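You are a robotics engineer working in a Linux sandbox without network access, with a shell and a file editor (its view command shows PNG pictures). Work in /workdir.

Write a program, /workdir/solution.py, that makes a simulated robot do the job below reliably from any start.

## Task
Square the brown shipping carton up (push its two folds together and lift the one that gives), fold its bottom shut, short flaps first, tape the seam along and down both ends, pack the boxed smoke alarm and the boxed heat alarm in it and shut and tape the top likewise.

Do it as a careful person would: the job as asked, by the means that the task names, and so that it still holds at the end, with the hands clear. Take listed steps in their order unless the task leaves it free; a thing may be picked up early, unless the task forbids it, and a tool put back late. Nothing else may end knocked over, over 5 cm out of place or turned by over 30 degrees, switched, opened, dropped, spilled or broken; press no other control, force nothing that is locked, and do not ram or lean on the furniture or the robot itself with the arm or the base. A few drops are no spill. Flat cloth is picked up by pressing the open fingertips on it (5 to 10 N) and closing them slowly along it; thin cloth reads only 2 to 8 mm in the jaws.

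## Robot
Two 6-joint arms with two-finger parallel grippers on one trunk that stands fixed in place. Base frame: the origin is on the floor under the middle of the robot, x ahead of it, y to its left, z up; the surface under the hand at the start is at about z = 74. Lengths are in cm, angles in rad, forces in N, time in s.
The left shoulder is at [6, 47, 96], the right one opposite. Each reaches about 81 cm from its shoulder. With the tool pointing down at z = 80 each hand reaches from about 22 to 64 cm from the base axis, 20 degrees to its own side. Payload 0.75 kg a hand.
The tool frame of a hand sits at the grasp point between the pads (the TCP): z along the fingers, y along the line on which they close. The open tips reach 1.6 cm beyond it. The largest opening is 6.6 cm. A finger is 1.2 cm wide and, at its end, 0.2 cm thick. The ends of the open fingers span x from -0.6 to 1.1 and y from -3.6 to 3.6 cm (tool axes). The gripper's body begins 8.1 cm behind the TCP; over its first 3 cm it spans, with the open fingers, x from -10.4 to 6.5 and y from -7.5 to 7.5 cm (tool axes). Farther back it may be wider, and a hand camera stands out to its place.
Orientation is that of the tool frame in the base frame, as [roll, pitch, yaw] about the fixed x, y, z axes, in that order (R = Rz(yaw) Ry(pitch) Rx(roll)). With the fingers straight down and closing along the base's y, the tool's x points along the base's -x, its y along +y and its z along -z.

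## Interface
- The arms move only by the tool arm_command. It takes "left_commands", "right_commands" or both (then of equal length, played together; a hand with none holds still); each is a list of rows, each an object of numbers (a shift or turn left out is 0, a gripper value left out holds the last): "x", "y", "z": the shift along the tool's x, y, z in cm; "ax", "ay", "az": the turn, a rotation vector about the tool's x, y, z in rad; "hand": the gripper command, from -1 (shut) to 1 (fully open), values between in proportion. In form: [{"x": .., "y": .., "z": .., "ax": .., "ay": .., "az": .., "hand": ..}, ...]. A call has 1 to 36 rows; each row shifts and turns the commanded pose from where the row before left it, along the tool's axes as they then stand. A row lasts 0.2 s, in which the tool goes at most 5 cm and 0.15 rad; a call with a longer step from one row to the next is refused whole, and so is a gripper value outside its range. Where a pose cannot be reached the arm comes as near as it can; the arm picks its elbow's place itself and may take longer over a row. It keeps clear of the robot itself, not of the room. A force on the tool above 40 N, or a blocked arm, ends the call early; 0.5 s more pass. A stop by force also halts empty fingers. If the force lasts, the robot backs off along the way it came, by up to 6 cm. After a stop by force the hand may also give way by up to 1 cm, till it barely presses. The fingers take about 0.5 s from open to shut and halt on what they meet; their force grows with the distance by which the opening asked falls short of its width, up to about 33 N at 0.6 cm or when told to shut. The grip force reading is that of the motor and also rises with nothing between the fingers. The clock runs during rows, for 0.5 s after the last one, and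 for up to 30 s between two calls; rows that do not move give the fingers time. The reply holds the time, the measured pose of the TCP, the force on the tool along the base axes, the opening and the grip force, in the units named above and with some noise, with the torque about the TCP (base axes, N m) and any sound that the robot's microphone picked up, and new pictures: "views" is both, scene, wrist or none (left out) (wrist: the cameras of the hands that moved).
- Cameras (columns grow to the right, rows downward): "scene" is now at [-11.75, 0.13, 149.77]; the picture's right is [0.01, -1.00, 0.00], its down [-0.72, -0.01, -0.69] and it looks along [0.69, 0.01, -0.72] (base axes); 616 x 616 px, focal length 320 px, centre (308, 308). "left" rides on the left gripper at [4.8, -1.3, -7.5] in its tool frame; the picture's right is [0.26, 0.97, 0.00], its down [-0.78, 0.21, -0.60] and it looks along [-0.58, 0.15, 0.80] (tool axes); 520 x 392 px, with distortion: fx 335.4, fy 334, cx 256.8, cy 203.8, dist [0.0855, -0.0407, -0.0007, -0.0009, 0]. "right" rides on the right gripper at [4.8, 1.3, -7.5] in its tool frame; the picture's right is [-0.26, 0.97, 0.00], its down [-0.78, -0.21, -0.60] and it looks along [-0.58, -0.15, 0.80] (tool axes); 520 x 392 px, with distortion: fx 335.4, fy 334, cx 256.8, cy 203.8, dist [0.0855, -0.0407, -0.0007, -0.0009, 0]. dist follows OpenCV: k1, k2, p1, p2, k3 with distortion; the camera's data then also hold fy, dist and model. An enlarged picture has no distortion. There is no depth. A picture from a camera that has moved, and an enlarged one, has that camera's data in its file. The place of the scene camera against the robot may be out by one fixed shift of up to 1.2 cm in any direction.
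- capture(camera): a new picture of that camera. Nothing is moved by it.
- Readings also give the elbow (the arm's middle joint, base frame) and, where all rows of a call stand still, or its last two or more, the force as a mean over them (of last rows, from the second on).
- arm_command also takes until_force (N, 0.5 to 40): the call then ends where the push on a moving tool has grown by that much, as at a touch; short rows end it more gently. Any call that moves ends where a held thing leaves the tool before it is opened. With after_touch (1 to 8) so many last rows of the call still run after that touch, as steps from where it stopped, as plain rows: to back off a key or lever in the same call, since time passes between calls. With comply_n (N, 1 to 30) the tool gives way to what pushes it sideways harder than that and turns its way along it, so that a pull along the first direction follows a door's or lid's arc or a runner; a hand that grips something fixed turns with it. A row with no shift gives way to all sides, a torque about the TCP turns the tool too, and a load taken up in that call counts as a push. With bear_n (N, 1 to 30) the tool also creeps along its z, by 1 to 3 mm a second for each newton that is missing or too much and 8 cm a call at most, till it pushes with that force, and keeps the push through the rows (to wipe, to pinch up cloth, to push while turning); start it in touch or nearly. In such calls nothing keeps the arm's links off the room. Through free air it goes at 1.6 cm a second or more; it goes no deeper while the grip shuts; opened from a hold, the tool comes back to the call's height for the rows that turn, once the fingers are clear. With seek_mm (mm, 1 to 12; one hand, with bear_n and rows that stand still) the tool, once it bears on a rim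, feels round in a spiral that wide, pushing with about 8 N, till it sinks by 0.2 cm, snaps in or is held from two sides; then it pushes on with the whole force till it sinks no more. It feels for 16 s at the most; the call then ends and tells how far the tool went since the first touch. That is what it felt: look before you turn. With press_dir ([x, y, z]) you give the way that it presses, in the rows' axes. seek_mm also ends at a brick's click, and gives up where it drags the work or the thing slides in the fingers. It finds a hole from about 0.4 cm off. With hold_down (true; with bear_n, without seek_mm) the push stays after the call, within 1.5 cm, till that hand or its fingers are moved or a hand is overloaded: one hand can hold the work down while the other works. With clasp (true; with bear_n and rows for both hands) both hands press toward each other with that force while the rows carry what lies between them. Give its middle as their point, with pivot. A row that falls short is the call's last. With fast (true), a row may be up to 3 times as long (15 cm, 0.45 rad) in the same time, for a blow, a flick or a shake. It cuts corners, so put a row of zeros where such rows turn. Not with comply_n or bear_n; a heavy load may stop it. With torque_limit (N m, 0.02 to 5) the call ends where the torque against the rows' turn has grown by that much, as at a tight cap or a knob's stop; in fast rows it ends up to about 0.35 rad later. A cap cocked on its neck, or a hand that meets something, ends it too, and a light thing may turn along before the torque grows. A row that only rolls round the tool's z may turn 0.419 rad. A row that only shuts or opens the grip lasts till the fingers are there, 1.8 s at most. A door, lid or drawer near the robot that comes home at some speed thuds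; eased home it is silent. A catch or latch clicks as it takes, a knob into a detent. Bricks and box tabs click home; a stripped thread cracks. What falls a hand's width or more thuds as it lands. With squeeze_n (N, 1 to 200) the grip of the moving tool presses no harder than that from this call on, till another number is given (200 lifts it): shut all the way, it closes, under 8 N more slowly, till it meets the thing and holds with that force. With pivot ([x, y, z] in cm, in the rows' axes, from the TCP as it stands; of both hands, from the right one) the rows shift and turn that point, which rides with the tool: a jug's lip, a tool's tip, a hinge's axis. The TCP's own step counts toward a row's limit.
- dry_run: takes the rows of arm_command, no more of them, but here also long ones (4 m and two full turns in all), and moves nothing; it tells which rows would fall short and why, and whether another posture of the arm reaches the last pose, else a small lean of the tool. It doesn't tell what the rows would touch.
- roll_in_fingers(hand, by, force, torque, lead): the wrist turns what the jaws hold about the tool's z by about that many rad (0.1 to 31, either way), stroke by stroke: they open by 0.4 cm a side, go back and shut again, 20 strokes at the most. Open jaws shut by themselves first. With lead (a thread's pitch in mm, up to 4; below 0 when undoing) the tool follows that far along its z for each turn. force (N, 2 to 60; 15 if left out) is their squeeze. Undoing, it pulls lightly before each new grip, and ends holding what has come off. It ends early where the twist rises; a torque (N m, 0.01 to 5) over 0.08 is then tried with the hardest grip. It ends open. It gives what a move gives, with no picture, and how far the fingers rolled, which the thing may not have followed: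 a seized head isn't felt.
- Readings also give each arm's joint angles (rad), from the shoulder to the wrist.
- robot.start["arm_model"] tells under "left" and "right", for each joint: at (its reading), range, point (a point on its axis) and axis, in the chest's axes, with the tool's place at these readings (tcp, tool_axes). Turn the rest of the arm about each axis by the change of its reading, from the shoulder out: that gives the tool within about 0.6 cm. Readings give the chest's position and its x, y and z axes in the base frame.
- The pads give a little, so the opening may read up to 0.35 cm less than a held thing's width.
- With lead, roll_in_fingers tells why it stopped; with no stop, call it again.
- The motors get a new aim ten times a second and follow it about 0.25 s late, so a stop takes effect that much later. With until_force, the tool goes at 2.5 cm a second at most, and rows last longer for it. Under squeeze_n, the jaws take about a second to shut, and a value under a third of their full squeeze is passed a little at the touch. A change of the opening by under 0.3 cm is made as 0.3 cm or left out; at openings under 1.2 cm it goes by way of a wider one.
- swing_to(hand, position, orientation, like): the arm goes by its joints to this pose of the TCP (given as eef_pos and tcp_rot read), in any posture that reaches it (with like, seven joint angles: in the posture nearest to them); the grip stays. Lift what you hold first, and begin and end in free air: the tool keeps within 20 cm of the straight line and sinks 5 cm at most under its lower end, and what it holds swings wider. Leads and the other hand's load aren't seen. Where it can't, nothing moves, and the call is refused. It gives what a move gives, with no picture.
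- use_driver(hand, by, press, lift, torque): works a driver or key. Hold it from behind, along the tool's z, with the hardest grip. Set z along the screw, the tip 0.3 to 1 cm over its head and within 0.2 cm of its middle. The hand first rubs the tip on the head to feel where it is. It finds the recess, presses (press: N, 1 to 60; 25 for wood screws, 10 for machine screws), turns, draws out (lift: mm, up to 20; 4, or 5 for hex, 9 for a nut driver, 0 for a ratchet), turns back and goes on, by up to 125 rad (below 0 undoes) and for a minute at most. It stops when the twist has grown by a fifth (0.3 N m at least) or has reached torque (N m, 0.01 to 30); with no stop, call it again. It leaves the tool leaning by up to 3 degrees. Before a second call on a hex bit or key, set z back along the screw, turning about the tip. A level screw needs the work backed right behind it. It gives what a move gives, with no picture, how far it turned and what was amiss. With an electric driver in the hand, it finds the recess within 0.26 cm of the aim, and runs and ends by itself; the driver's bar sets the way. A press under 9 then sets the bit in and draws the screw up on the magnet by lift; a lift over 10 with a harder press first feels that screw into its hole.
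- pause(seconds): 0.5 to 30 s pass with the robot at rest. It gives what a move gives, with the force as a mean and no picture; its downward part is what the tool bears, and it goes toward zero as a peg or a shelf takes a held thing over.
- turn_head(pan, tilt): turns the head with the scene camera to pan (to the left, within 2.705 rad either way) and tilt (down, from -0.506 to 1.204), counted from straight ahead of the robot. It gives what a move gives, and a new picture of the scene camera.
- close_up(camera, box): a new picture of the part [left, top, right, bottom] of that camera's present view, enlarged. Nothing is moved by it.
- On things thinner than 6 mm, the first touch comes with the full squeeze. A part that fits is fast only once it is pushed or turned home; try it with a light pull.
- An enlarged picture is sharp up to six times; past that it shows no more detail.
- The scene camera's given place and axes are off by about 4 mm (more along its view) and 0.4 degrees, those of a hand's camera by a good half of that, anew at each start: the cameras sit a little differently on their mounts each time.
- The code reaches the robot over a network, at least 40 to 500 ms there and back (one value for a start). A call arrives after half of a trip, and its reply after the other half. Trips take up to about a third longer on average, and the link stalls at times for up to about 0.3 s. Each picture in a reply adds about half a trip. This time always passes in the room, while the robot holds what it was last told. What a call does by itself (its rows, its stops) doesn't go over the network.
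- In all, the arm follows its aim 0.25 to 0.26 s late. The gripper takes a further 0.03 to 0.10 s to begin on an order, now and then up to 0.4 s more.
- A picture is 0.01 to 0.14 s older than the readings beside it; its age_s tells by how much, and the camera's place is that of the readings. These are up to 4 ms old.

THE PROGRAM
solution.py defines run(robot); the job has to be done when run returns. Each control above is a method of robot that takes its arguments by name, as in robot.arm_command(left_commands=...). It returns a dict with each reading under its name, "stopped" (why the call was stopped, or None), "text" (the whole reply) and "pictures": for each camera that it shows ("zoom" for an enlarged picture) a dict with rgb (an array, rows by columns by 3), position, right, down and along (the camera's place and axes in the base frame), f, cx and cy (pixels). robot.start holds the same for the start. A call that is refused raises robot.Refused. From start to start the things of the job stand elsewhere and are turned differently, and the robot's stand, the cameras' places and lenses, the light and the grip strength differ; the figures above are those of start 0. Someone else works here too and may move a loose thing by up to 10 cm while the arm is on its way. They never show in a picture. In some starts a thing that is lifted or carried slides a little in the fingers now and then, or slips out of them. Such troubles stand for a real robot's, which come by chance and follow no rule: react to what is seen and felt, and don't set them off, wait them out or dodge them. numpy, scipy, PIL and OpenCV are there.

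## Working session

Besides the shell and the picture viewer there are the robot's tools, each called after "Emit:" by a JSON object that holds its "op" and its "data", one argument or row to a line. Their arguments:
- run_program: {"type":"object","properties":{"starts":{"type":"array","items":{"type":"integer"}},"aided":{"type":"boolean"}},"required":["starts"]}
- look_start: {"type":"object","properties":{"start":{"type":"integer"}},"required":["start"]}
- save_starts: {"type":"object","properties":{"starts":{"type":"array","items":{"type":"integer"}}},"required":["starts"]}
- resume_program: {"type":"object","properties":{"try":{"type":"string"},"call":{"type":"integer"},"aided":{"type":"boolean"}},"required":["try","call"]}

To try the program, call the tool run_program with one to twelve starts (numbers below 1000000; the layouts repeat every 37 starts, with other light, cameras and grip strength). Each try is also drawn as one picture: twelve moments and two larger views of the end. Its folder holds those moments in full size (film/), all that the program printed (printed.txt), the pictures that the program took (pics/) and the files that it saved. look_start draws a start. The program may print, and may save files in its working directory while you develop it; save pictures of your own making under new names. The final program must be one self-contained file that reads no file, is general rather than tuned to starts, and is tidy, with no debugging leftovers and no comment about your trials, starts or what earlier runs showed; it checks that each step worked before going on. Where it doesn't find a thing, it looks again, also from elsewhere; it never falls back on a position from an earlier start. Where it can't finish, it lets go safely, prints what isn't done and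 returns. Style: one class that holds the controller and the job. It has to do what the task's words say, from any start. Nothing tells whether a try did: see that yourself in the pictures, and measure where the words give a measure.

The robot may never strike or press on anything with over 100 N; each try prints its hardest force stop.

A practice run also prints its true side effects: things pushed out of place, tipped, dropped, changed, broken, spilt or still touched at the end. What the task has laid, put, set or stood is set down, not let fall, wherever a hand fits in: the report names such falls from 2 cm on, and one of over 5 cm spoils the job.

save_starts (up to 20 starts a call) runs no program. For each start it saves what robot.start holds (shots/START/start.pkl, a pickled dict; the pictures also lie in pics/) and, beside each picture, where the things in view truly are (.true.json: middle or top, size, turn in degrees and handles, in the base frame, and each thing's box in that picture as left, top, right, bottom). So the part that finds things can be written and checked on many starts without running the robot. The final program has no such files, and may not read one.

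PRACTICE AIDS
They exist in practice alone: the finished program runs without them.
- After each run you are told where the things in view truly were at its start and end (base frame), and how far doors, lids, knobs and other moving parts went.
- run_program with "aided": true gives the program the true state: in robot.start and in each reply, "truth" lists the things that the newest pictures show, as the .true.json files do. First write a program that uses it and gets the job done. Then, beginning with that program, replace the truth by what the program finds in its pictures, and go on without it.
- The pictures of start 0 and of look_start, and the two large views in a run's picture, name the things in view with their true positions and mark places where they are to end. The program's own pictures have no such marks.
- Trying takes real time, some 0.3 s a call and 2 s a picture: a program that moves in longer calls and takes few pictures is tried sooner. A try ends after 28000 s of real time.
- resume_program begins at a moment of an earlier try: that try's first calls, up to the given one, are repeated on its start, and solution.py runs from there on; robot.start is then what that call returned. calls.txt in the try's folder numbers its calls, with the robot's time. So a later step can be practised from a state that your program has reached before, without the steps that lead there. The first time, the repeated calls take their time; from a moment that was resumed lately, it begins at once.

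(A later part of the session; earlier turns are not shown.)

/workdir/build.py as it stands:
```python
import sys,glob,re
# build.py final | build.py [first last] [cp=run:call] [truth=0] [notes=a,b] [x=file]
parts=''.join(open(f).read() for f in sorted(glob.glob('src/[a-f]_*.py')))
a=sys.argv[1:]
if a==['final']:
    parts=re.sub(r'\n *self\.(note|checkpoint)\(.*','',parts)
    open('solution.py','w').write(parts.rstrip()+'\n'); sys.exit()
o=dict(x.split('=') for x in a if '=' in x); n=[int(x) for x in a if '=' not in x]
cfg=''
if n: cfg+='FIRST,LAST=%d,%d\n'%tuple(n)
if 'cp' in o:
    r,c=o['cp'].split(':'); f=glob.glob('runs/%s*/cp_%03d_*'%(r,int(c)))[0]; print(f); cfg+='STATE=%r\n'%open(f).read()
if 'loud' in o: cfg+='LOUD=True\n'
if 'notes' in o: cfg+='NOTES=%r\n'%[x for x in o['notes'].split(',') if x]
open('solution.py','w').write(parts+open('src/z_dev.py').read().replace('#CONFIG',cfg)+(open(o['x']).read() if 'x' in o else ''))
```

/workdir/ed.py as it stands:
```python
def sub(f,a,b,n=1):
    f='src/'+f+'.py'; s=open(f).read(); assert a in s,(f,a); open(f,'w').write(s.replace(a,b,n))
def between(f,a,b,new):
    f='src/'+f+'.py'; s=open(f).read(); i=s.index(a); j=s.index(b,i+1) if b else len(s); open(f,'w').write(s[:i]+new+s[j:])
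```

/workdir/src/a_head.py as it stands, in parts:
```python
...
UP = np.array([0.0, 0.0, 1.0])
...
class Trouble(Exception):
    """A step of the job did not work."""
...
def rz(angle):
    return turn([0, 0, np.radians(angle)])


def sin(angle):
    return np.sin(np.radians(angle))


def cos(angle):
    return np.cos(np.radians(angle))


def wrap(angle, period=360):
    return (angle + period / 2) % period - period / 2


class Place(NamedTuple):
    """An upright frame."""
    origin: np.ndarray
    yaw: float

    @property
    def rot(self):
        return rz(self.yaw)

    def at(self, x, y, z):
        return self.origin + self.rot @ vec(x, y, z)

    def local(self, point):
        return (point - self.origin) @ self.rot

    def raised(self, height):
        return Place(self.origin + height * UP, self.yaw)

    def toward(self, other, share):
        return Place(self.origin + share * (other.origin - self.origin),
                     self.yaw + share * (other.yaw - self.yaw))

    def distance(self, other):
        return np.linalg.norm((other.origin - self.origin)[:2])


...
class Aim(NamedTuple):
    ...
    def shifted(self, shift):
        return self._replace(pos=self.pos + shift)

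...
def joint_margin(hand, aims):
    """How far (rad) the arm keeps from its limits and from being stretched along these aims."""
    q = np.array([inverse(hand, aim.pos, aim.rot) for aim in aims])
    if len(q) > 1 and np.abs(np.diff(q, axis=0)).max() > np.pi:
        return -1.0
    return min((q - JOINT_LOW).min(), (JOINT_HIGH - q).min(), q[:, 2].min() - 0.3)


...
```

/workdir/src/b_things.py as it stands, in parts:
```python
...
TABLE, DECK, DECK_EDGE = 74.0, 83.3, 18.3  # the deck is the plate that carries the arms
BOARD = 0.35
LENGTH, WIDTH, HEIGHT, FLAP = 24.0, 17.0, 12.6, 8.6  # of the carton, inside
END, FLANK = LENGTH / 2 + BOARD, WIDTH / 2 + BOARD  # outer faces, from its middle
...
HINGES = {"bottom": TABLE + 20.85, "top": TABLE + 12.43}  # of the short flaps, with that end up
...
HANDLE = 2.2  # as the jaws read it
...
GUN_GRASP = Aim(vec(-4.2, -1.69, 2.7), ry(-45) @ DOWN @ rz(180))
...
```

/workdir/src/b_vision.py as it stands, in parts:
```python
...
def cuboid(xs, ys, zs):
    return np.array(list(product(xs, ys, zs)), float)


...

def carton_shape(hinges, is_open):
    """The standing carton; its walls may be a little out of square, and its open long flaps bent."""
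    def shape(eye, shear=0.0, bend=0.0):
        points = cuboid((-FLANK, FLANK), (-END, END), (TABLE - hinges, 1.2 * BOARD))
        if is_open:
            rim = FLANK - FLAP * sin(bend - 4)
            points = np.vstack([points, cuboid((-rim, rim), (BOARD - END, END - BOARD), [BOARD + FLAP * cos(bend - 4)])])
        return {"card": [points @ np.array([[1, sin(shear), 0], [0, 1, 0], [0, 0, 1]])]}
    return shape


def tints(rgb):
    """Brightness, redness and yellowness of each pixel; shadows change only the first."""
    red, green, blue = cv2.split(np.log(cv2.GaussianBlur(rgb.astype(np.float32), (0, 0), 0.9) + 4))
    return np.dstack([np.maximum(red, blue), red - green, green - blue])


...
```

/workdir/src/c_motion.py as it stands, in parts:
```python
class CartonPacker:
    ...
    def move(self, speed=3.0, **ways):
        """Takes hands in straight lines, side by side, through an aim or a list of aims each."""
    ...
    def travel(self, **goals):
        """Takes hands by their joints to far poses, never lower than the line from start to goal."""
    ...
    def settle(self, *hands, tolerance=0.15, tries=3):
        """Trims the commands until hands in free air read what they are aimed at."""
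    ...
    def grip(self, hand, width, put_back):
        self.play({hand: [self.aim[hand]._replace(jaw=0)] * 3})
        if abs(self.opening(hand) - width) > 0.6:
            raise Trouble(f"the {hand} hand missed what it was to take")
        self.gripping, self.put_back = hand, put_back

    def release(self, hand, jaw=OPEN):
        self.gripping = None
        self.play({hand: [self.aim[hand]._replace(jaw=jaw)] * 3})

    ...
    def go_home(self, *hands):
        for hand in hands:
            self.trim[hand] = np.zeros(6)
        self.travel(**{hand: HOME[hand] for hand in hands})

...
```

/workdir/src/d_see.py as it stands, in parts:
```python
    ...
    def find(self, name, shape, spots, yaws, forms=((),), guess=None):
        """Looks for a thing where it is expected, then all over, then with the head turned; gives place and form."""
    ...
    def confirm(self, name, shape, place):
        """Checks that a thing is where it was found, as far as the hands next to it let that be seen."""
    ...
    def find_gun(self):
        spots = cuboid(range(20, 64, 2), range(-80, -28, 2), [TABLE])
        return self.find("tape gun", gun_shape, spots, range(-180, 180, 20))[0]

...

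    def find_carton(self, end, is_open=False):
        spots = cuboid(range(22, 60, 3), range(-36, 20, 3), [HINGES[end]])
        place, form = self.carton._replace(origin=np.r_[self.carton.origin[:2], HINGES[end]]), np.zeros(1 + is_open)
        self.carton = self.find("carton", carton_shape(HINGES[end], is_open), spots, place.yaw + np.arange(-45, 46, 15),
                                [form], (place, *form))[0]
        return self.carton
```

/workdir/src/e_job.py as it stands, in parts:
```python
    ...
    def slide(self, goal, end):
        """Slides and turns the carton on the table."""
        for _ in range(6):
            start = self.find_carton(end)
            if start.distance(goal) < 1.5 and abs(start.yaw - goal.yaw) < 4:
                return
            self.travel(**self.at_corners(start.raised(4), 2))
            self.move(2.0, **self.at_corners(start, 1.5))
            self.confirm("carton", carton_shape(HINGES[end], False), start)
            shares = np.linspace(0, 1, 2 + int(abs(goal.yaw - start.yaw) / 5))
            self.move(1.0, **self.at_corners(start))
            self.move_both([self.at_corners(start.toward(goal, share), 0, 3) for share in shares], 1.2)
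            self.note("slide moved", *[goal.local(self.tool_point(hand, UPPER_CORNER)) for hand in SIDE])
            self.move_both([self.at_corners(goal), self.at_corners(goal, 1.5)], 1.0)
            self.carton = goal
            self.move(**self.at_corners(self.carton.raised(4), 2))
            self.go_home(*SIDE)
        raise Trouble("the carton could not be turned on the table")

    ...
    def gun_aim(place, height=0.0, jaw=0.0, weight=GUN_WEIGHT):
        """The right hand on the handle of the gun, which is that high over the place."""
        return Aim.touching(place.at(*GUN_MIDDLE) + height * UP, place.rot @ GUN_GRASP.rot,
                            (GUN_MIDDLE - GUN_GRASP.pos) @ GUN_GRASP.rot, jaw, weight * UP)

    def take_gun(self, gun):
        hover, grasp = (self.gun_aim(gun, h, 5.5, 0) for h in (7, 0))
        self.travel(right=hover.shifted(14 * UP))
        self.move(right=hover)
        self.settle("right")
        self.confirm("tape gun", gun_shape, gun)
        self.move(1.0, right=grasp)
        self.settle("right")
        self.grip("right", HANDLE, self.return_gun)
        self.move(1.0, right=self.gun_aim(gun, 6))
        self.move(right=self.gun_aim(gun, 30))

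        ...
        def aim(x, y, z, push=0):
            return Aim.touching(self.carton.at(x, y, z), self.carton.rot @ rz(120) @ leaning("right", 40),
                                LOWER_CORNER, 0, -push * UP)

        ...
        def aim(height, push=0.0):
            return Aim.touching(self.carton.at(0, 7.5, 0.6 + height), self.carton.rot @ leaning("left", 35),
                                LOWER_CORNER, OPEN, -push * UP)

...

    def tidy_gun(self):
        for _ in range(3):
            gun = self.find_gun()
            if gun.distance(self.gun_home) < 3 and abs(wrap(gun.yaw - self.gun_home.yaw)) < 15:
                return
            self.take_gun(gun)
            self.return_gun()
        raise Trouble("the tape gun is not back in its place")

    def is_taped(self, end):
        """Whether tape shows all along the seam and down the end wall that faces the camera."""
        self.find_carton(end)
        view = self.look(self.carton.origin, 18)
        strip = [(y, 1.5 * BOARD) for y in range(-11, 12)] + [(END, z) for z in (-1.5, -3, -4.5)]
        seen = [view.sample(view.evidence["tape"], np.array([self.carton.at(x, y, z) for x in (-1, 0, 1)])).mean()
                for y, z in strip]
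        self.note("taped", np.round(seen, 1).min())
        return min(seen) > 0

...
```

```bash
cd /workdir && cat > /tmp/p.py <<'E'
import sys; sys.path.insert(0,'/workdir')
from ed import *
between('b_vision','def carton_shape','def tints','''def carton_shape(eye, bend, hinges):
    """The standing carton, its upper long flaps bent inward by that angle."""
    bend = np.clip(bend, -25, 90)
    rim = FLANK - FLAP * sin(bend)
    return {"card": [np.vstack([cuboid((-FLANK, FLANK), (-END, END), (TABLE - hinges, 1.2 * BOARD)),
                                cuboid((-rim, rim), (BOARD - END, END - BOARD), [BOARD + FLAP * cos(bend)])])]}


''')
between('d_see','    def find_carton',None,'''    def find_carton(self, end, is_open=False):
        """Notes where the carton stands with that end up; gives the shape that it has."""
        spots = cuboid(range(22, 60, 3), range(-36, 20, 3), [HINGES[end]])
        shape, bend = partial(carton_shape, hinges=HINGES[end]), 0 if is_open else 62
        place = self.carton._replace(origin=np.r_[self.carton.origin[:2], HINGES[end]])
        self.carton, bend = self.find("carton", shape, spots, place.yaw + np.arange(-45, 46, 15), [[bend]], (place, bend))
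        return partial(shape, bend=bend)
''')
sub('e_job','''            start = self.find_carton(end)
''','''            shape, start = self.find_carton(end), self.carton
''')
sub('e_job','''self.confirm("carton", carton_shape(HINGES[end], False), start)''','''self.confirm("carton", shape, start)''')
between('e_job','    def take_gun','    @property','''    def within_reach(self, gun):
        """The gun turned about its handle by as little as keeps the forearm's joint off its limit."""
        handle = gun.at(*GUN_GRASP.pos)
        for twist in (0, 6, 12, 18, -6, -12, -18):
            place = Place(handle + rz(twist) @ (gun.origin - handle), gun.yaw + twist)
            if joint_margin("right", [self.gun_aim(place, height) for height in (0, 7, 30)]) > 0.12:
                return place
        raise Trouble("the tape gun is out of reach")

    def take_gun(self, gun):
        place = self.within_reach(gun)
        hover, grasp = (self.gun_aim(place, height, 5.5, 0) for height in (7, 0))
        self.travel(right=hover.shifted(14 * UP))
        self.move(right=hover)
        self.settle("right")
        self.confirm("tape gun", gun_shape, gun)
        self.move(1.0, right=grasp)
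        self.settle("right")
        self.grip("right", HANDLE, self.return_gun)
        self.move(1.0, right=self.gun_aim(place, 6))
        self.move(right=self.gun_aim(place, 30))

    def return_gun(self):
        place = self.within_reach(self.gun_home)
        self.travel(right=self.gun_aim(place, 30))
        self.move(right=self.gun_aim(place, 3))
        self.settle("right")
        self.move(0.5, right=self.gun_aim(place, -0.2, weight=0))
        self.release("right", 5.5)
        self.move(2.0, right=self.aim["right"].shifted(20 * UP))
        self.go_home("right")

''')
between('e_job','    def tidy_gun','    def is_taped','''    def tidy_gun(self):
        """Makes sure that the gun lies as it did at first."""
        for tries_left in (2, 1, 0):
            gun = self.find_gun()
            if gun.distance(self.gun_home) < 3.5 and abs(wrap(gun.yaw - self.gun_home.yaw)) < 22:
                return
            if tries_left:
                self.take_gun(gun)
                self.return_gun()
        raise Trouble("the tape gun is not back in its place")

''')
E
python3 /tmp/p.py && python3 build.py notes=x && python3 -c "import solution"
```

```text
(no output)
```

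Emit:
{"op": "run_program", "data": {
  "starts": [12,15,1,2,4,6,7,9],
  "aided": true
}}

```text
start 12: the program ran to its end; ended at 862 s after 411 calls; force stops 0; side effects: none; picture: runs/101_start12/film.png
truly, at the start (base frame, cm): brown shipping carton middle [38.1, -1.4, 74.2], turned -72.0 degrees; boxed smoke alarm middle [32.3, 28.4, 79.2], turned 97.0 degrees; brown shipping carton inside top [32.7, -3.1, 82.8], turned -72.0 degrees; boxed heat alarm middle [46.7, 20.5, 79.2], turned 4.0 degrees; brown shipping carton left wall middle [37.0, 2.0, 74.9], turned to 2.0 degrees (shut 90.0, open 0.0); brown shipping carton left bottom flap middle [27.3, -1.2, 74.9], turned to 0.0 degrees (shut 90.0, open 0.0); brown shipping carton front bottom flap middle [28.0, -4.6, 74.2], turned to 0.0 degrees (shut 90.0, open 0.0); brown shipping carton back wall middle [43.3, -17.5, 75.2], turned to 178.0 degrees (shut 90.0, open 0.0); brown shipping carton back bottom flap middle [33.2, -20.8, 75.2], turned to 0.0 degrees (shut 90.0, open 0.0); brown shipping carton left top flap middle [46.7, 5.2, 74.9], turned to 0.0 degrees (shut 90.0, open 0.0); brown shipping carton front top flap middle [48.2, 1.9, 74.2], turned to 0.0 degrees (shut 90.0, open 0.0); brown shipping carton back top flap middle [53.5, -14.2, 75.2], turned to 0.0 degrees (shut 90.0, open 0.0); carton leaflet middle [74.9, -8.7, 87.3], turned -100.0 degrees
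truly, at the end (base frame, cm): brown shipping carton middle [43.5, -8.1, 80.5], turned -42.0 degrees; boxed smoke alarm middle [42.6, -19.0, 79.9], turned -44.0 degrees; boxed heat alarm middle [33.6, -10.6, 79.9], turned 137.0 degrees; brown shipping carton back top flap middle [34.8, -17.9, 86.8], turned to 90.1 degrees (shut 90.0, open 0.0); brown shipping carton right top flap middle [43.5, -19.9, 86.4], turned to 90.0 degrees (shut 90.0, open 0.0); brown shipping carton back wall middle [31.9, -21.1, 80.5], turned to 90.3 degrees (shut 90.0, open 0.0); brown shipping carton right wall middle [46.7, -22.8, 80.5], turned to 89.7 degrees (shut 90.0, open 0.0); brown shipping carton front top flap middle [40.6, -11.3, 86.8], turned to 90.2 degrees (shut 90.0, open 0.0); brown shipping carton left top flap middle [31.9, -9.3, 86.4], turned to 90.0 degrees (shut 90.0, open 0.0); red tape gun middle [47.8, -43.1, 76.9], turned 10.0 degrees
truly, parts that move: brown shipping carton left wall turns from 90 (shut) to 0 (open) degrees: 2 at the start, 2 to 135 on the way, 89.7 at the end; brown shipping carton left bottom flap turns from 90 (shut) to 0 (open) degrees: 0 at the start, 0 to 105 on the way, 89.7 at the end; brown shipping carton front bottom flap turns from 90 (shut) to 0 (open) degrees: 0 at the start, -2.1 to 90.3 on the way, 90 at the end; brown shipping carton back wall turns from 90 (shut) to 0 (open) degrees: 178 at the start, 45 to 178 on the way, 90.3 at the end; brown shipping carton back bottom flap turns from 90 (shut) to 0 (open) degrees: 0 at the start, -5.2 to 90.3 on the way, 90 at the end; brown shipping carton left top flap turns from 90 (shut) to 0 (open) degrees: 0 at the start, 0 to 98 on the way, 90 at the end; brown shipping carton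 front top flap turns from 90 (shut) to 0 (open) degrees: 0 at the start, -7.4 to 90.3 on the way, 90.2 at the end; brown shipping carton back top flap turns from 90 (shut) to 0 (open) degrees: 0 at the start, -5.1 to 90.3 on the way, 90.1 at the end
411 end  | (37.7 -14.6 80.5|48) wall - B - - - 90 T 90 90 90 90

start 15: the program ran to its end; ended at 940 s after 413 calls; force stops 0; side effects: none; picture: runs/101_start15/film.png
truly, at the start (base frame, cm): brown shipping carton middle [42.2, -13.6, 74.2], turned -95.0 degrees; boxed smoke alarm middle [35.0, 18.5, 79.2], turned -89.0 degrees; brown shipping carton inside top [36.5, -13.0, 82.8], turned -95.0 degrees; boxed heat alarm middle [52.0, 17.8, 79.2], turned -13.0 degrees; brown shipping carton left bottom flap middle [32.3, -9.1, 74.9], turned to 0.0 degrees (shut 90.0, open 0.0); brown shipping carton front bottom flap middle [31.6, -12.5, 74.2], turned to 0.0 degrees (shut 90.0, open 0.0); brown shipping carton left wall middle [42.5, -10.1, 74.9], turned to 2.0 degrees (shut 90.0, open 0.0); brown shipping carton back bottom flap middle [30.0, -29.5, 75.2], turned to 0.0 degrees (shut 90.0, open 0.0); brown shipping carton back wall middle [40.6, -30.5, 75.2], turned to 178.0 degrees (shut 90.0, open 0.0); brown shipping carton left top flap middle [52.7, -11.0, 74.9], turned to 0.0 degrees (shut 90.0, open 0.0); brown shipping carton front top flap middle [52.8, -14.6, 74.2], turned to 0.0 degrees (shut 90.0, open 0.0); brown shipping carton back top flap middle [51.2, -31.5, 75.2], turned to 0.0 degrees (shut 90.0, open 0.0)
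truly, at the end (base frame, cm): brown shipping carton middle [43.7, -8.0, 80.5], turned -41.0 degrees; brown shipping carton back top flap middle [35.1, -17.9, 86.8], turned to 90.0 degrees (shut 90.0, open 0.0); brown shipping carton right top flap middle [43.9, -19.7, 86.4], turned to 89.8 degrees (shut 90.0, open 0.0); brown shipping carton back wall middle [32.3, -21.1, 80.5], turned to 90.1 degrees (shut 90.0, open 0.0); brown shipping carton front top flap middle [40.8, -11.3, 86.8], turned to 90.0 degrees (shut 90.0, open 0.0); brown shipping carton left top flap middle [32.0, -9.4, 86.4], turned to 89.8 degrees (shut 90.0, open 0.0); brown shipping carton right wall middle [47.2, -22.5, 80.5], turned to 89.9 degrees (shut 90.0, open 0.0); red tape gun middle [43.0, -53.8, 76.9], turned 4.0 degrees
truly, parts that move: brown shipping carton left bottom flap turns from 90 (shut) to 0 (open) degrees: 0 at the start, 0 to 100.6 on the way, 89.7 at the end; brown shipping carton front bottom flap turns from 90 (shut) to 0 (open) degrees: 0 at the start, -4.4 to 90.3 on the way, 90 at the end; brown shipping carton left wall turns from 90 (shut) to 0 (open) degrees: 2 at the start, 2 to 135 on the way, 89.9 at the end; brown shipping carton back bottom flap turns from 90 (shut) to 0 (open) degrees: 0 at the start, -5.1 to 90.3 on the way, 90 at the end; brown shipping carton back wall turns from 90 (shut) to 0 (open) degrees: 178 at the start, 45 to 178 on the way, 90.1 at the end; brown shipping carton left top flap turns from 90 (shut) to 0 (open) degrees: 0 at the start, 0 to 97.9 on the way, 89.8 at the end; brown shipping carton front top flap turns from 90 (shut) to 0 (open) degrees: 0 at the start, -9.9 to 90.3 on the way, 90 at the end; brown shipping carton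 back top flap turns from 90 (shut) to 0 (open) degrees: 0 at the start, -7.5 to 90.3 on the way, 90 at the end
413 end  | (38.0 -14.6 80.5|49) wall - B - - - 90 T 90 90 90 90

start 1: the program ran to its end; ended at 484 s after 253 calls; force stops 7, the hardest at 48 N; side effects: sh smoke is still touched; sh heat is still touched; picture: runs/101_start1/film.png
truly, at the start (base frame, cm): brown shipping carton middle [47.3, -5.0, 74.2], turned -95.0 degrees; boxed smoke alarm middle [50.3, 18.6, 79.2], turned -113.0 degrees; brown shipping carton inside top [41.6, -4.5, 82.8], turned -95.0 degrees; boxed heat alarm middle [39.4, 30.4, 79.2], turned -177.0 degrees; brown shipping carton front bottom flap middle [36.7, -4.1, 74.2], turned to 0.0 degrees (shut 90.0, open 0.0); brown shipping carton left bottom flap middle [37.4, -0.6, 74.9], turned to 0.0 degrees (shut 90.0, open 0.0); brown shipping carton back bottom flap middle [35.2, -21.0, 75.2], turned to 0.0 degrees (shut 90.0, open 0.0); brown shipping carton left wall middle [47.6, -1.5, 74.9], turned to 2.0 degrees (shut 90.0, open 0.0); brown shipping carton back wall middle [45.8, -21.9, 75.2], turned to 178.0 degrees (shut 90.0, open 0.0); brown shipping carton left top flap middle [57.8, -2.4, 74.9], turned to 0.0 degrees (shut 90.0, open 0.0); brown shipping carton front top flap middle [57.9, -6.0, 74.2], turned to 0.0 degrees (shut 90.0, open 0.0); brown shipping carton back top flap middle [56.4, -22.9, 75.2], turned to 0.0 degrees (shut 90.0, open 0.0); red tape gun middle [47.4, -43.8, 76.9], turned 5.0 degrees
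truly, at the end (base frame, cm): brown shipping carton middle [37.6, 2.3, 74.2], turned -91.0 degrees; boxed smoke alarm middle [8.8, 0.2, 88.5], turned 90.0 degrees; brown shipping carton inside top [31.9, 2.4, 82.8], turned -91.0 degrees; boxed heat alarm middle [-2.1, 0.2, 88.5], turned -90.0 degrees; brown shipping carton left bottom flap middle [27.5, 6.0, 74.9], turned to 0.0 degrees (shut 90.0, open 0.0); brown shipping carton front bottom flap middle [27.0, 2.5, 74.2], turned to 0.1 degrees (shut 90.0, open 0.0); brown shipping carton back bottom flap middle [26.7, -14.4, 75.2], turned to 0.0 degrees (shut 90.0, open 0.0); brown shipping carton left wall middle [37.7, 5.9, 74.9], turned to 2.0 degrees (shut 90.0, open 0.0); brown shipping carton right bottom flap middle [27.0, -18.0, 74.5], turned to 0.0 degrees (shut 90.0, open 0.0); brown shipping carton back wall middle [37.3, -14.6, 75.2], turned to 178.0 degrees (shut 90.0, open 0.0); brown shipping carton left top flap middle [47.9, 5.7, 74.9], turned to 0.0 degrees (shut 90.0, open 0.0); brown shipping carton back top flap middle [48.0, -14.8, 75.2], turned to 0.0 degrees (shut 90.0, open 0.0); brown shipping carton front top flap middle [48.3, 2.1, 74.2], turned to 0.0 degrees (shut 90.0, open 0.0); red tape gun middle [47.4, -43.8, 76.9], turned 5.0 degrees
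truly, parts that move: brown shipping carton front bottom flap turns from 90 (shut) to 0 (open) degrees: 0 at the start, 0 to 0.1 on the way, 0.1 at the end; brown shipping carton left bottom flap turns from 90 (shut) to 0 (open) degrees: 0 at the start, 0 to 0 on the way, 0 at the end; brown shipping carton back bottom flap turns from 90 (shut) to 0 (open) degrees: 0 at the start, 0 to 0 on the way, 0 at the end; brown shipping carton left wall turns from 90 (shut) to 0 (open) degrees: 2 at the start, 2 to 2 on the way, 2 at the end; brown shipping carton back wall turns from 90 (shut) to 0 (open) degrees: 178 at the start, 178 to 178 on the way, 178 at the end; brown shipping carton left top flap turns from 90 (shut) to 0 (open) degrees: 0 at the start, 0 to 0 on the way, 0 at the end; brown shipping carton front top flap turns from 90 (shut) to 0 (open) degrees: 0 at the start, 0 to 0 on the way, 0 at the end; brown shipping carton back top flap turns from 90 (shut) to 0 (open) degrees: 0 at the start, 0 to 0 on the way, 0 at the end
ssed its limit at 48 N (the readings are from after the stop); the commanded pose is now the measured one  |  [37.7  5.9 74.9] [ 37.3 -14.6  75.2] wall 2 B 0 0 0 0 T 0 - 0 0
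  TEXT 127 stopped in row 3 (left hand): the force on the tool passed its limit at 40 N (the readings are from after the 
128 retry square_up stopped in row 3 (left hand): the force on the tool passed its limit at 40 N (the readings are from after the stop); the commanded pose is now the measured one  |  [37.7  5.9 74.9] [ 37.3 -14.6  75.2] wall 2 B 0 0 0 0 T 0 - 0 0
  TEXT 158 stopped in row 3 (left hand): the force on the tool passed its limit at 47 N (the readings are from after the 
159 retry square_up stopped in row 3 (left hand): the force on the tool passed its limit at 47 N (the readings are from after the stop); the commanded pose is now the measured one  |  [37.7  5.9 74.9] [ 37.3 -14.6  75.2] wall 2 B 0 0 0 0 T 0 - 0 0
  TEXT 188 stopped in row 3 (left hand): the force on the tool passed its limit at 45 N (the readings are from after the 
189 retry square_up stopped in row 3 (left hand): the force on the tool passed its limit at 45 N (the readings are from after the stop); the commanded pose is now the measured one  |  [37.7  5.9 74.9] [ 37.3 -14.6  75.2] wall 2 B 0 0 0 0 T 0 - 0 0
  TEXT 219 stopped in row 3 (left hand): the force on the tool passed its limit at 44 N (the readings are from after the 
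220 retry square_up stopped in row 3 (left hand): the force on the tool passed its limit at 44 N (the readings are from after the stop); the commanded pose is now the measured one  |  [37.7  5.9 74.9] [ 37.3 -14.6  75.2] wall 2 B 0 0 0 0 T 0 - 0 0
  TEXT 250 stopped in row 3 (left hand): the force on the tool passed its limit at 46 N (the readings are from after the 
251 retry square_up stopped in row 3 (left hand): the force on the tool passed its limit at 46 N (the readings are from after the stop); the commanded pose is now the measured one  |  [37.7  5.9 74.9] [ 37.3 -14.6  75.2] wall 2 B 0 - 0 0 T 0 - 0 0
  TEXT 252 stopped in row 2 (left hand): the force on the tool passed its limit at 40 N (the readings are from after the 
FAILED Trouble('stopped in row 2 (left hand): the force on the tool passed its limit at 40 N (the readings are from after the stop); the commanded pose is now the measured one') ['<lambda>:1344', 'persist:628', 'clear_hands:611', 'release:585', 'play:494', 'after_stop:505']
253 failed  |  [37.7  5.9 74.9] [ 37.3 -14.6  75.2] wall 2 B 0 0 0 0 T 0 - 0 0

start 2: the program ran to its end; ended at 837 s after 425 calls; force stops 0; side effects: none; picture: runs/101_start2/film.png
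truly, at the start (base frame, cm): brown shipping carton middle [41.0, -12.9, 74.2], turned -94.0 degrees; boxed smoke alarm middle [37.1, 12.1, 79.2], turned 104.0 degrees; brown shipping carton inside top [35.3, -12.4, 82.8], turned -94.0 degrees; boxed heat alarm middle [48.4, 7.0, 79.2], turned 112.0 degrees; brown shipping carton back wall middle [39.7, -29.8, 75.2], turned to 178.0 degrees (shut 90.0, open 0.0); brown shipping carton back bottom flap middle [29.1, -29.0, 75.2], turned to 0.0 degrees (shut 90.0, open 0.0); brown shipping carton left wall middle [41.2, -9.4, 74.9], turned to 2.0 degrees (shut 90.0, open 0.0); brown shipping carton front bottom flap middle [30.4, -12.1, 74.2], turned to 0.0 degrees (shut 90.0, open 0.0); brown shipping carton back top flap middle [50.3, -30.6, 75.2], turned to 0.0 degrees (shut 90.0, open 0.0); brown shipping carton left bottom flap middle [31.0, -8.6, 74.9], turned to 0.0 degrees (shut 90.0, open 0.0); brown shipping carton front top flap middle [51.6, -13.6, 74.2], turned to 0.0 degrees (shut 90.0, open 0.0); brown shipping carton left top flap middle [51.5, -10.1, 74.9], turned to 0.0 degrees (shut 90.0, open 0.0); carton leaflet middle [73.4, -24.6, 87.3], turned -106.0 degrees
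truly, at the end (base frame, cm): brown shipping carton middle [42.9, -8.4, 80.5], turned -43.0 degrees; boxed smoke alarm middle [41.5, -18.6, 79.9], turned 136.0 degrees; boxed heat alarm middle [32.7, -10.4, 79.9], turned -43.0 degrees; brown shipping carton back top flap middle [34.0, -17.9, 86.8], turned to 90.2 degrees (shut 90.0, open 0.0); brown shipping carton right top flap middle [42.7, -20.1, 86.4], turned to 90.0 degrees (shut 90.0, open 0.0); brown shipping carton back wall middle [31.1, -21.1, 80.5], turned to 90.3 degrees (shut 90.0, open 0.0); brown shipping carton right wall middle [45.9, -23.1, 80.5], turned to 89.7 degrees (shut 90.0, open 0.0); brown shipping carton front top flap middle [40.0, -11.5, 86.8], turned to 90.3 degrees (shut 90.0, open 0.0); brown shipping carton left top flap middle [31.3, -9.3, 86.4], turned to 90.0 degrees (shut 90.0, open 0.0)
truly, parts that move: brown shipping carton back wall turns from 90 (shut) to 0 (open) degrees: 178 at the start, 45 to 178 on the way, 90.3 at the end; brown shipping carton back bottom flap turns from 90 (shut) to 0 (open) degrees: 0 at the start, -5.4 to 90.3 on the way, 90 at the end; brown shipping carton left wall turns from 90 (shut) to 0 (open) degrees: 2 at the start, 2 to 135 on the way, 89.7 at the end; brown shipping carton front bottom flap turns from 90 (shut) to 0 (open) degrees: 0 at the start, -2.7 to 90.3 on the way, 90 at the end; brown shipping carton back top flap turns from 90 (shut) to 0 (open) degrees: 0 at the start, -7.3 to 90.3 on the way, 90.2 at the end; brown shipping carton left bottom flap turns from 90 (shut) to 0 (open) degrees: 0 at the start, 0 to 102.2 on the way, 89.7 at the end; brown shipping carton front top flap turns from 90 (shut) to 0 (open) degrees: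 0 at the start, -10.5 to 90.3 on the way, 90.3 at the end; brown shipping carton left top flap turns from 90 (shut) to 0 (open) degrees: 0 at the start, 0 to 97.9 on the way, 90 at the end
425 end  | (37.0 -14.8 80.5|47) wall - B - - - 90 T 90 90 90 90

start 4: the program ran to its end; ended at 893 s after 433 calls; force stops 0; side effects: none; picture: runs/101_start4/film.png
truly, at the start (base frame, cm): brown shipping carton middle [44.0, -15.5, 74.2], turned -90.0 degrees; boxed smoke alarm middle [33.6, 9.0, 79.2], turned 22.0 degrees; brown shipping carton inside top [38.3, -15.5, 82.8], turned -90.0 degrees; boxed heat alarm middle [51.7, 17.3, 79.2], turned 49.0 degrees; brown shipping carton left bottom flap middle [33.8, -12.0, 74.9], turned to 0.0 degrees (shut 90.0, open 0.0); brown shipping carton front bottom flap middle [33.4, -15.5, 74.2], turned to 0.0 degrees (shut 90.0, open 0.0); brown shipping carton left wall middle [44.0, -12.0, 74.9], turned to 2.0 degrees (shut 90.0, open 0.0); brown shipping carton back bottom flap middle [33.4, -32.5, 75.2], turned to 0.0 degrees (shut 90.0, open 0.0); brown shipping carton back wall middle [44.0, -32.5, 75.2], turned to 178.0 degrees (shut 90.0, open 0.0); brown shipping carton left top flap middle [54.2, -12.0, 74.9], turned to 0.0 degrees (shut 90.0, open 0.0); brown shipping carton front top flap middle [54.6, -15.5, 74.2], turned to 0.0 degrees (shut 90.0, open 0.0); brown shipping carton back top flap middle [54.6, -32.5, 75.2], turned to 0.0 degrees (shut 90.0, open 0.0)
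truly, at the end (base frame, cm): brown shipping carton middle [43.2, -7.8, 80.5], turned -41.0 degrees; brown shipping carton back top flap middle [34.7, -17.7, 86.8], turned to 90.0 degrees (shut 90.0, open 0.0); brown shipping carton right top flap middle [43.5, -19.5, 86.4], turned to 89.8 degrees (shut 90.0, open 0.0); brown shipping carton back wall middle [31.9, -20.9, 80.5], turned to 90.1 degrees (shut 90.0, open 0.0); brown shipping carton front top flap middle [40.4, -11.0, 86.8], turned to 90.1 degrees (shut 90.0, open 0.0); brown shipping carton left top flap middle [31.6, -9.2, 86.4], turned to 89.8 degrees (shut 90.0, open 0.0); brown shipping carton right wall middle [46.8, -22.3, 80.5], turned to 89.9 degrees (shut 90.0, open 0.0)
truly, parts that move: brown shipping carton left bottom flap turns from 90 (shut) to 0 (open) degrees: 0 at the start, 0 to 99.7 on the way, 89.7 at the end; brown shipping carton front bottom flap turns from 90 (shut) to 0 (open) degrees: 0 at the start, -4.7 to 90.3 on the way, 90 at the end; brown shipping carton left wall turns from 90 (shut) to 0 (open) degrees: 2 at the start, 2 to 135 on the way, 89.9 at the end; brown shipping carton back bottom flap turns from 90 (shut) to 0 (open) degrees: 0 at the start, -2 to 90.3 on the way, 90 at the end; brown shipping carton back wall turns from 90 (shut) to 0 (open) degrees: 178 at the start, 45 to 178 on the way, 90.1 at the end; brown shipping carton left top flap turns from 90 (shut) to 0 (open) degrees: 0 at the start, 0 to 97.9 on the way, 89.8 at the end; brown shipping carton front top flap turns from 90 (shut) to 0 (open) degrees: 0 at the start, -5.8 to 90.1 on the way, 90.1 at the end; brown shipping carton back top flap turns from 90 (shut) to 0 (open) degrees: 0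 at the start, -7.6 to 90.3 on the way, 90 at the end
433 end  | (37.5 -14.3 80.5|49) wall - B - - - 90 T 90 90 90 90

start 6: the program ran to its end; ended at 1548 s after 678 calls; force stops 0; side effects: none; picture: runs/101_start6/film.png
truly, at the start (base frame, cm): brown shipping carton middle [36.6, -9.8, 74.2], turned -82.0 degrees; boxed smoke alarm middle [34.6, 13.0, 79.2], turned -4.0 degrees; brown shipping carton inside top [30.9, -10.6, 82.8], turned -82.0 degrees; boxed heat alarm middle [49.8, 16.8, 79.2], turned -153.0 degrees; brown shipping carton back wall middle [39.0, -26.7, 75.2], turned to 178.0 degrees (shut 90.0, open 0.0); brown shipping carton back bottom flap middle [28.4, -28.2, 75.2], turned to 0.0 degrees (shut 90.0, open 0.0); brown shipping carton left wall middle [36.1, -6.4, 74.9], turned to 2.0 degrees (shut 90.0, open 0.0); brown shipping carton back top flap middle [49.5, -25.1, 75.2], turned to 0.0 degrees (shut 90.0, open 0.0); brown shipping carton front bottom flap middle [26.0, -11.3, 74.2], turned to 0.0 degrees (shut 90.0, open 0.0); brown shipping carton left bottom flap middle [25.9, -7.8, 74.9], turned to 0.0 degrees (shut 90.0, open 0.0); brown shipping carton front top flap middle [47.1, -8.3, 74.2], turned to 0.0 degrees (shut 90.0, open 0.0); brown shipping carton left top flap middle [46.2, -4.9, 74.9], turned to 0.0 degrees (shut 90.0, open 0.0); carton leaflet middle [65.9, -23.1, 87.3], turned -88.0 degrees; red tape gun middle [42.4, -53.8, 76.9], turned 5.0 degrees
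truly, at the end (base frame, cm): brown shipping carton middle [43.0, -7.8, 80.5], turned -35.0 degrees; boxed smoke alarm middle [42.5, -18.2, 79.9], turned 144.0 degrees; brown shipping carton inside top [38.0, -15.0, 74.8], turned -35.0 degrees; boxed heat alarm middle [33.1, -11.3, 79.9], turned -36.0 degrees; brown shipping carton back top flap middle [35.1, -18.3, 86.8], turned to 89.9 degrees (shut 90.0, open 0.0); brown shipping carton right top flap middle [44.4, -19.2, 86.4], turned to 89.7 degrees (shut 90.0, open 0.0); brown shipping carton back wall middle [32.7, -21.9, 80.5], turned to 88.5 degrees (shut 90.0, open 0.0); brown shipping carton left top flap middle [31.3, -10.5, 86.4], turned to 89.7 degrees (shut 90.0, open 0.0); brown shipping carton front top flap middle [40.5, -11.4, 86.8], turned to 89.8 degrees (shut 90.0, open 0.0); brown shipping carton right wall middle [47.8, -21.8, 80.5], turned to 91.5 degrees (shut 90.0, open 0.0); red tape gun middle [44.4, -53.8, 76.9], turned 5.0 degrees
truly, parts that move: brown shipping carton back wall turns from 90 (shut) to 0 (open) degrees: 178 at the start, 45 to 178 on the way, 88.5 at the end; brown shipping carton back bottom flap turns from 90 (shut) to 0 (open) degrees: 0 at the start, -2.9 to 90.1 on the way, 90 at the end; brown shipping carton left wall turns from 90 (shut) to 0 (open) degrees: 2 at the start, 2 to 135 on the way, 91.5 at the end; brown shipping carton back top flap turns from 90 (shut) to 0 (open) degrees: 0 at the start, -8.6 to 90.3 on the way, 89.9 at the end; brown shipping carton front bottom flap turns from 90 (shut) to 0 (open) degrees: 0 at the start, -3.1 to 90 on the way, 89.9 at the end; brown shipping carton left bottom flap turns from 90 (shut) to 0 (open) degrees: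 0 at the start, 0 to 94.8 on the way, 89.7 at the end; brown shipping carton front top flap turns from 90 (shut) to 0 (open) degrees: 0 at the start, -8.2 to 90 on the way, 89.8 at the end; brown shipping carton left top flap turns from 90 (shut) to 0 (open) degrees: 0 at the start, 0 to 97.7 on the way, 89.7 at the end
242 retry tape the tape has a gap  | (32.2 -8.8 88.9|59) wall - B 90 90 90 90 T - - -0 -
502 retry tape the tape has a gap  | (37.8 -14.5 80.5|53) wall - B - - - 90 T 90 90 90 90
567 retry tape the carton could not be turned on the table  | (37.1 -14.6 80.5|53) wall - B - - - 90 T 90 90 90 90
678 end  | (37.9 -14.8 80.5|55) wall - B - - - 90 T 90 90 90 90

start 7: the program ran to its end; ended at 922 s after 421 calls; force stops 0; side effects: none; picture: runs/101_start7/film.png
truly, at the start (base frame, cm): brown shipping carton middle [46.4, -9.3, 74.2], turned -88.0 degrees; boxed smoke alarm middle [32.0, 12.8, 79.2], turned -106.0 degrees; brown shipping carton inside top [40.7, -9.5, 82.8], turned -88.0 degrees; boxed heat alarm middle [59.5, 14.0, 79.2], turned -62.0 degrees; brown shipping carton left bottom flap middle [36.0, -6.2, 74.9], turned to 0.0 degrees (shut 90.0, open 0.0); brown shipping carton front bottom flap middle [35.8, -9.7, 74.2], turned to 0.0 degrees (shut 90.0, open 0.0); brown shipping carton back bottom flap middle [36.5, -26.7, 75.2], turned to 0.0 degrees (shut 90.0, open 0.0); brown shipping carton left wall middle [46.3, -5.8, 74.9], turned to 2.0 degrees (shut 90.0, open 0.0); brown shipping carton back wall middle [47.1, -26.3, 75.2], turned to 178.0 degrees (shut 90.0, open 0.0); brown shipping carton left top flap middle [56.5, -5.4, 74.9], turned to 0.0 degrees (shut 90.0, open 0.0); brown shipping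 carton front top flap middle [57.0, -8.9, 74.2], turned to 0.0 degrees (shut 90.0, open 0.0)
truly, at the end (base frame, cm): brown shipping carton middle [43.4, -7.7, 80.5], turned -42.0 degrees; brown shipping carton back top flap middle [34.7, -17.4, 86.8], turned to 90.1 degrees (shut 90.0, open 0.0); brown shipping carton right top flap middle [43.4, -19.4, 86.4], turned to 90.0 degrees (shut 90.0, open 0.0); brown shipping carton back wall middle [31.8, -20.7, 80.5], turned to 90.2 degrees (shut 90.0, open 0.0); brown shipping carton right wall middle [46.7, -22.3, 80.5], turned to 89.8 degrees (shut 90.0, open 0.0); brown shipping carton front top flap middle [40.5, -10.9, 86.8], turned to 90.2 degrees (shut 90.0, open 0.0); brown shipping carton left top flap middle [31.8, -8.9, 86.4], turned to 90.0 degrees (shut 90.0, open 0.0); red tape gun middle [48.0, -48.9, 76.9], turned 4.0 degrees
truly, parts that move: brown shipping carton left bottom flap turns from 90 (shut) to 0 (open) degrees: 0 at the start, 0 to 104.5 on the way, 89.7 at the end; brown shipping carton front bottom flap turns from 90 (shut) to 0 (open) degrees: 0 at the start, -4.1 to 90.3 on the way, 90 at the end; brown shipping carton back bottom flap turns from 90 (shut) to 0 (open) degrees: 0 at the start, -4.8 to 90.3 on the way, 90 at the end; brown shipping carton left wall turns from 90 (shut) to 0 (open) degrees: 2 at the start, 2 to 135 on the way, 89.8 at the end; brown shipping carton back wall turns from 90 (shut) to 0 (open) degrees: 178 at the start, 45 to 178 on the way, 90.2 at the end; brown shipping carton left top flap turns from 90 (shut) to 0 (open) degrees: 0 at the start, 0 to 97.9 on the way, 90 at the end; brown shipping carton front top flap turns from 90 (shut) to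 0 (open) degrees: 0 at the start, -8.5 to 90.3 on the way, 90.2 at the end; brown shipping carton back top flap turns from 90 (shut) to 0 (open) degrees: 0 at the start, -7.5 to 90.3 on the way, 90.1 at the end
421 end  | (37.6 -14.2 80.5|48) wall - B - - - 90 T 90 90 90 90

start 9: the program ran to its end; ended at 1119 s after 566 calls; force stops 0; side effects: none; picture: runs/101_start9/film.png
truly, at the start (base frame, cm): brown shipping carton middle [46.1, -9.7, 74.2], turned -98.0 degrees; boxed smoke alarm middle [32.3, 16.8, 79.2], turned -132.0 degrees; brown shipping carton inside top [40.4, -8.9, 82.8], turned -98.0 degrees; boxed heat alarm middle [53.5, 13.1, 79.2], turned -31.0 degrees; brown shipping carton left bottom flap middle [36.4, -4.8, 74.9], turned to 0.0 degrees (shut 90.0, open 0.0); brown shipping carton front bottom flap middle [35.5, -8.2, 74.2], turned to 0.0 degrees (shut 90.0, open 0.0); brown shipping carton left wall middle [46.6, -6.2, 74.9], turned to 2.0 degrees (shut 90.0, open 0.0); brown shipping carton back bottom flap middle [33.2, -25.0, 75.2], turned to 0.0 degrees (shut 90.0, open 0.0); brown shipping carton back wall middle [43.7, -26.5, 75.2], turned to 178.0 degrees (shut 90.0, open 0.0); brown shipping carton left top flap middle [56.7, -7.7, 74.9], turned to 0.0 degrees (shut 90.0, open 0.0); brown shipping carton front top flap middle [56.6, -11.2, 74.2], turned to 0.0 degrees (shut 90.0, open 0.0); brown shipping carton back top flap middle [54.2, -28.0, 75.2], turned to 0.0 degrees (shut 90.0, open 0.0)
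truly, at the end (base frame, cm): brown shipping carton middle [42.7, -8.4, 80.5], turned -43.0 degrees; boxed smoke alarm middle [40.4, -18.3, 79.9], turned 136.0 degrees; boxed heat alarm middle [32.7, -10.2, 79.9], turned -44.0 degrees; brown shipping carton back top flap middle [33.5, -17.6, 86.9], turned to 89.3 degrees (shut 90.0, open 0.0); brown shipping carton right top flap middle [42.4, -19.9, 86.4], turned to 89.8 degrees (shut 90.0, open 0.0); brown shipping carton back wall middle [30.5, -20.8, 80.5], turned to 88.8 degrees (shut 90.0, open 0.0); brown shipping carton front top flap middle [39.7, -11.5, 86.8], turned to 90.1 degrees (shut 90.0, open 0.0); brown shipping carton right wall middle [45.5, -23.0, 80.5], turned to 91.2 degrees (shut 90.0, open 0.0); brown shipping carton left top flap middle [30.8, -9.3, 86.4], turned to 89.8 degrees (shut 90.0, open 0.0); red tape gun middle [48.0, -48.5, 76.9], turned 5.0 degrees
truly, parts that move: brown shipping carton left bottom flap turns from 90 (shut) to 0 (open) degrees: 0 at the start, 0 to 102.5 on the way, 89.7 at the end; brown shipping carton front bottom flap turns from 90 (shut) to 0 (open) degrees: 0 at the start, -1.5 to 90.3 on the way, 90 at the end; brown shipping carton left wall turns from 90 (shut) to 0 (open) degrees: 2 at the start, 2 to 135 on the way, 91.2 at the end; brown shipping carton back bottom flap turns from 90 (shut) to 0 (open) degrees: 0 at the start, -5.7 to 90.3 on the way, 90 at the end; brown shipping carton back wall turns from 90 (shut) to 0 (open) degrees: 178 at the start, 45 to 178 on the way, 88.8 at the end; brown shipping carton left top flap turns from 90 (shut) to 0 (open) degrees: 0 at the start, 0 to 97.9 on the way, 89.8 at the end; brown shipping carton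 front top flap turns from 90 (shut) to 0 (open) degrees: 0 at the start, -7.5 to 90.3 on the way, 90.1 at the end; brown shipping carton back top flap turns from 90 (shut) to 0 (open) degrees: 0 at the start, -5.6 to 90.1 on the way, 89.3 at the end
123 retry square_up the carton did not open  |  [35.8  0.8 74.9] [ 37.2 -19.6  75.2] wall 2 B 0 - 0 0 T 0 - 0 0
283 retry tape the tape has a gap  | (32.0 -4.9 88.9|62) wall - B 90 90 90 90 T - - -0 -
566 end  | (36.6 -14.6 80.5|47) wall - B - - - 90 T 90 90 90 89
```

```bash
cd /workdir; grep -v "tip " runs/101_start1/log.txt | sed -n 1,40p | cut -c1-200; ls runs/101_start1 | grep -v json | tr '\n' ' ' | cut -c1-900
```

```text
== 0 t=0 0 getting ready
25 calibrated 20 [ 0.63 -0.14 -0.22 -0.02  0.16  0.04] [-0.76  0.19 -0.22  3.14 -0.24 -0.  ] [ 1.08  0.22 -0.2  -1.39 -1.77 -0.  ] 0.08  
27 seen tape gun (47.9 -43.4 74.0|6) 0.92  ERR 0.53 0.40 0.8
== 27 t=50 1 setting the boxes aside
29 seen smoke alarm (50.5 19.0 74.0|68) 0.71  ERR 0.17 0.38 0.7
31 seen heat alarm (39.6 30.7 74.0|184) 0.51  ERR 0.22 0.32 1.1
34 still (39.6 30.7 74.0|184) (39.7 30.7 74.0|184) 48.01 48.19 0.48  
45 seen smoke alarm (50.5 19.0 74.0|68) 0.70  ERR 0.22 0.38 0.8
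47 seen heat alarm (-1.6 2.3 83.3|90) 0.49  ERR 0.47 2.06 0.2
53 still (50.5 19.0 74.0|68) (50.5 19.0 74.0|68) 53.30 53.47 0.58  
65 seen smoke alarm (9.4 0.3 83.3|90) 0.87  ERR 0.48 0.08 0.0
67 seen heat alarm (-1.6 2.1 83.3|91) 0.54  ERR 0.47 1.89 0.7
== 67 t=130 2 squaring the carton up
69 seen tape gun (47.9 -43.4 74.0|6) 0.92  ERR 0.54 0.42 0.5
71 seen lying carton (47.5 -13.3 74.0|-5) 0.96 -2.83  ERR 0.99 0.19 0.2 |  wall - B - -0 - 0 T - - - -
74 still (47.5 -13.3 74.0|-5) (47.5 -13.2 74.0|-5) 737.82 738.33 0.73  
84 seen lying carton (28.0 -6.1 74.0|0) 0.76 41.81  ERR -9.49 0.09 1.1 |  wall - B - - - - T - - - -
89 still (28.0 -6.1 74.0|0) (28.0 -6.1 74.0|0) 992.61 993.02 0.77  
95 seen lying carton (27.9 -6.1 74.0|0) 0.76 42.18  ERR -9.53 0.08 1.1 |  [37.7  5.9 74.9] [ 37.3 -14.6  75.2] wall 2 B 0 0 0 0 T 0 - 0 0
98 bend 60 [-0.15  0.62  0.47] [-0.12  0.82  0.75]  
  TEXT 99 stopped in row 3 (left hand): the force on the tool passed its limit at 48 N (the readings are from after the 
100 retry square_up stopped in row 3 (left hand): the force on the tool passed its limit at 48 N (the readings are from after the stop); the commanded pose is now the measured one  |  [37.7  5.9 74.9]
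112 seen tape gun (48.0 -43.3 74.0|6) 0.92  ERR 0.56 0.46 0.7
114 seen lying carton (27.9 -6.1 74.0|-0) 0.76 42.20  ERR -9.53 0.08 1.0 |  wall - B - - - - T - - - -
120 still (27.9 -6.1 74.0|-0) (27.9 -6.1 74.0|-0) 993.60 993.86 0.77  
123 seen lying carton (27.9 -6.2 74.0|-0) 0.76 42.46  ERR -9.53 0.04 1.0 |  [37.7  5.9 74.9] [ 37.3 -14.6  75.2] wall 2 B 0 0 0 0 T 0 - 0 0
126 bend 60 [-0.43  0.67  0.39] [0.01 1.05 1.21]  
  TEXT 127 stopped in row 3 (left hand): the force on the tool passed its limit at 40 N (the readings are from after the 
128 retry square_up stopped in row 3 (left hand): the force on the tool passed its limit at 40 N (the readings are from after the stop); the commanded pose is now the measured one  |  [37.7  5.9 74.9]
140 seen tape gun (48.0 -43.4 74.0|6) 0.92  ERR 0.55 0.42 0.8
142 seen lying carton (27.9 -6.2 74.0|0) 0.76 42.61  ERR -9.53 0.04 1.1 |  wall - B - - - - T - - - -
147 still (27.9 -6.2 74.0|0) (27.8 -6.1 74.0|-0) 991.98 992.95 0.76  
154 seen lying carton (28.0 -6.1 74.0|-0) 0.76 42.03  ERR -9.46 0.09 0.9 |  [37.7  5.9 74.9] [ 37.3 -14.6  75.2] wall 2 B 0 0 0 0 T 0 - 0 0
157 bend 60 [-0.23  0.58  0.4 ] [-0.23  0.75  0.76]  
  TEXT 158 stopped in row 3 (left hand): the force on the tool passed its limit at 47 N (the readings are from after the 
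159 retry square_up stopped in row 3 (left hand): the force on the tool passed its limit at 47 N (the readings are from after the stop); the commanded pose is now the measured one  |  [37.7  5.9 74.9]
171 seen tape gun (47.9 -43.4 74.0|6) 0.92  ERR 0.54 0.42 0.7
173 seen lying carton (28.0 -6.1 74.0|0) 0.76 41.93  ERR -9.41 0.07 1.1 |  wall - B - - - - T - - - -
178 still (28.0 -6.1 74.0|0) (27.9 -6.2 74.0|0) 986.41 989.11 0.76  
184 seen lying carton (27.8 -6.2 74.0|-0) 0.76 42.74  ERR -9.64 0.02 1.0 |  [37.7  5.9 74.9] [ 37.3 -14.6  75.2] wall 2 B 0 - 0 0 T 0 - 0 0
calls.txt cp_000_0_getting_ready.b64 cp_027_1_setting_the_boxes_aside.b64 cp_067_2_squaring_the_carton_up.b64 film film.png g006_tip.png g008_tip.png g010_tip.png g012_tip.png g014_tip.png g016_tip.png g018_tip.png g020_tip.png g022_tip.png g024_tip.png g027_tape_gun.png g029_smoke_alarm.png g031_heat_alarm.png g034_still.png g045_smoke_alarm.png g047_heat_alarm.png g053_still.png g065_smoke_alarm.png g067_heat_alarm.png g069_tape_gun.png g071_lying_carton.png g074_still.png g084_lying_carton.png g089_still.png g095_lying_carton.png g100_retry.png g112_tape_gun.png g114_lying_carton.png g120_still.png g123_lying_carton.png g128_retry.png g140_tape_gun.png g142_lying_carton.png g147_still.png g154_lying_carton.png g159_retry.png g171_tape_gun.png g173_lying_carton.png g178_still.png g184_lying_carton.png g189_retry.png g201_tape_gun.png g203_lying_carton.png g209_still.png g215_lying_cart
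```

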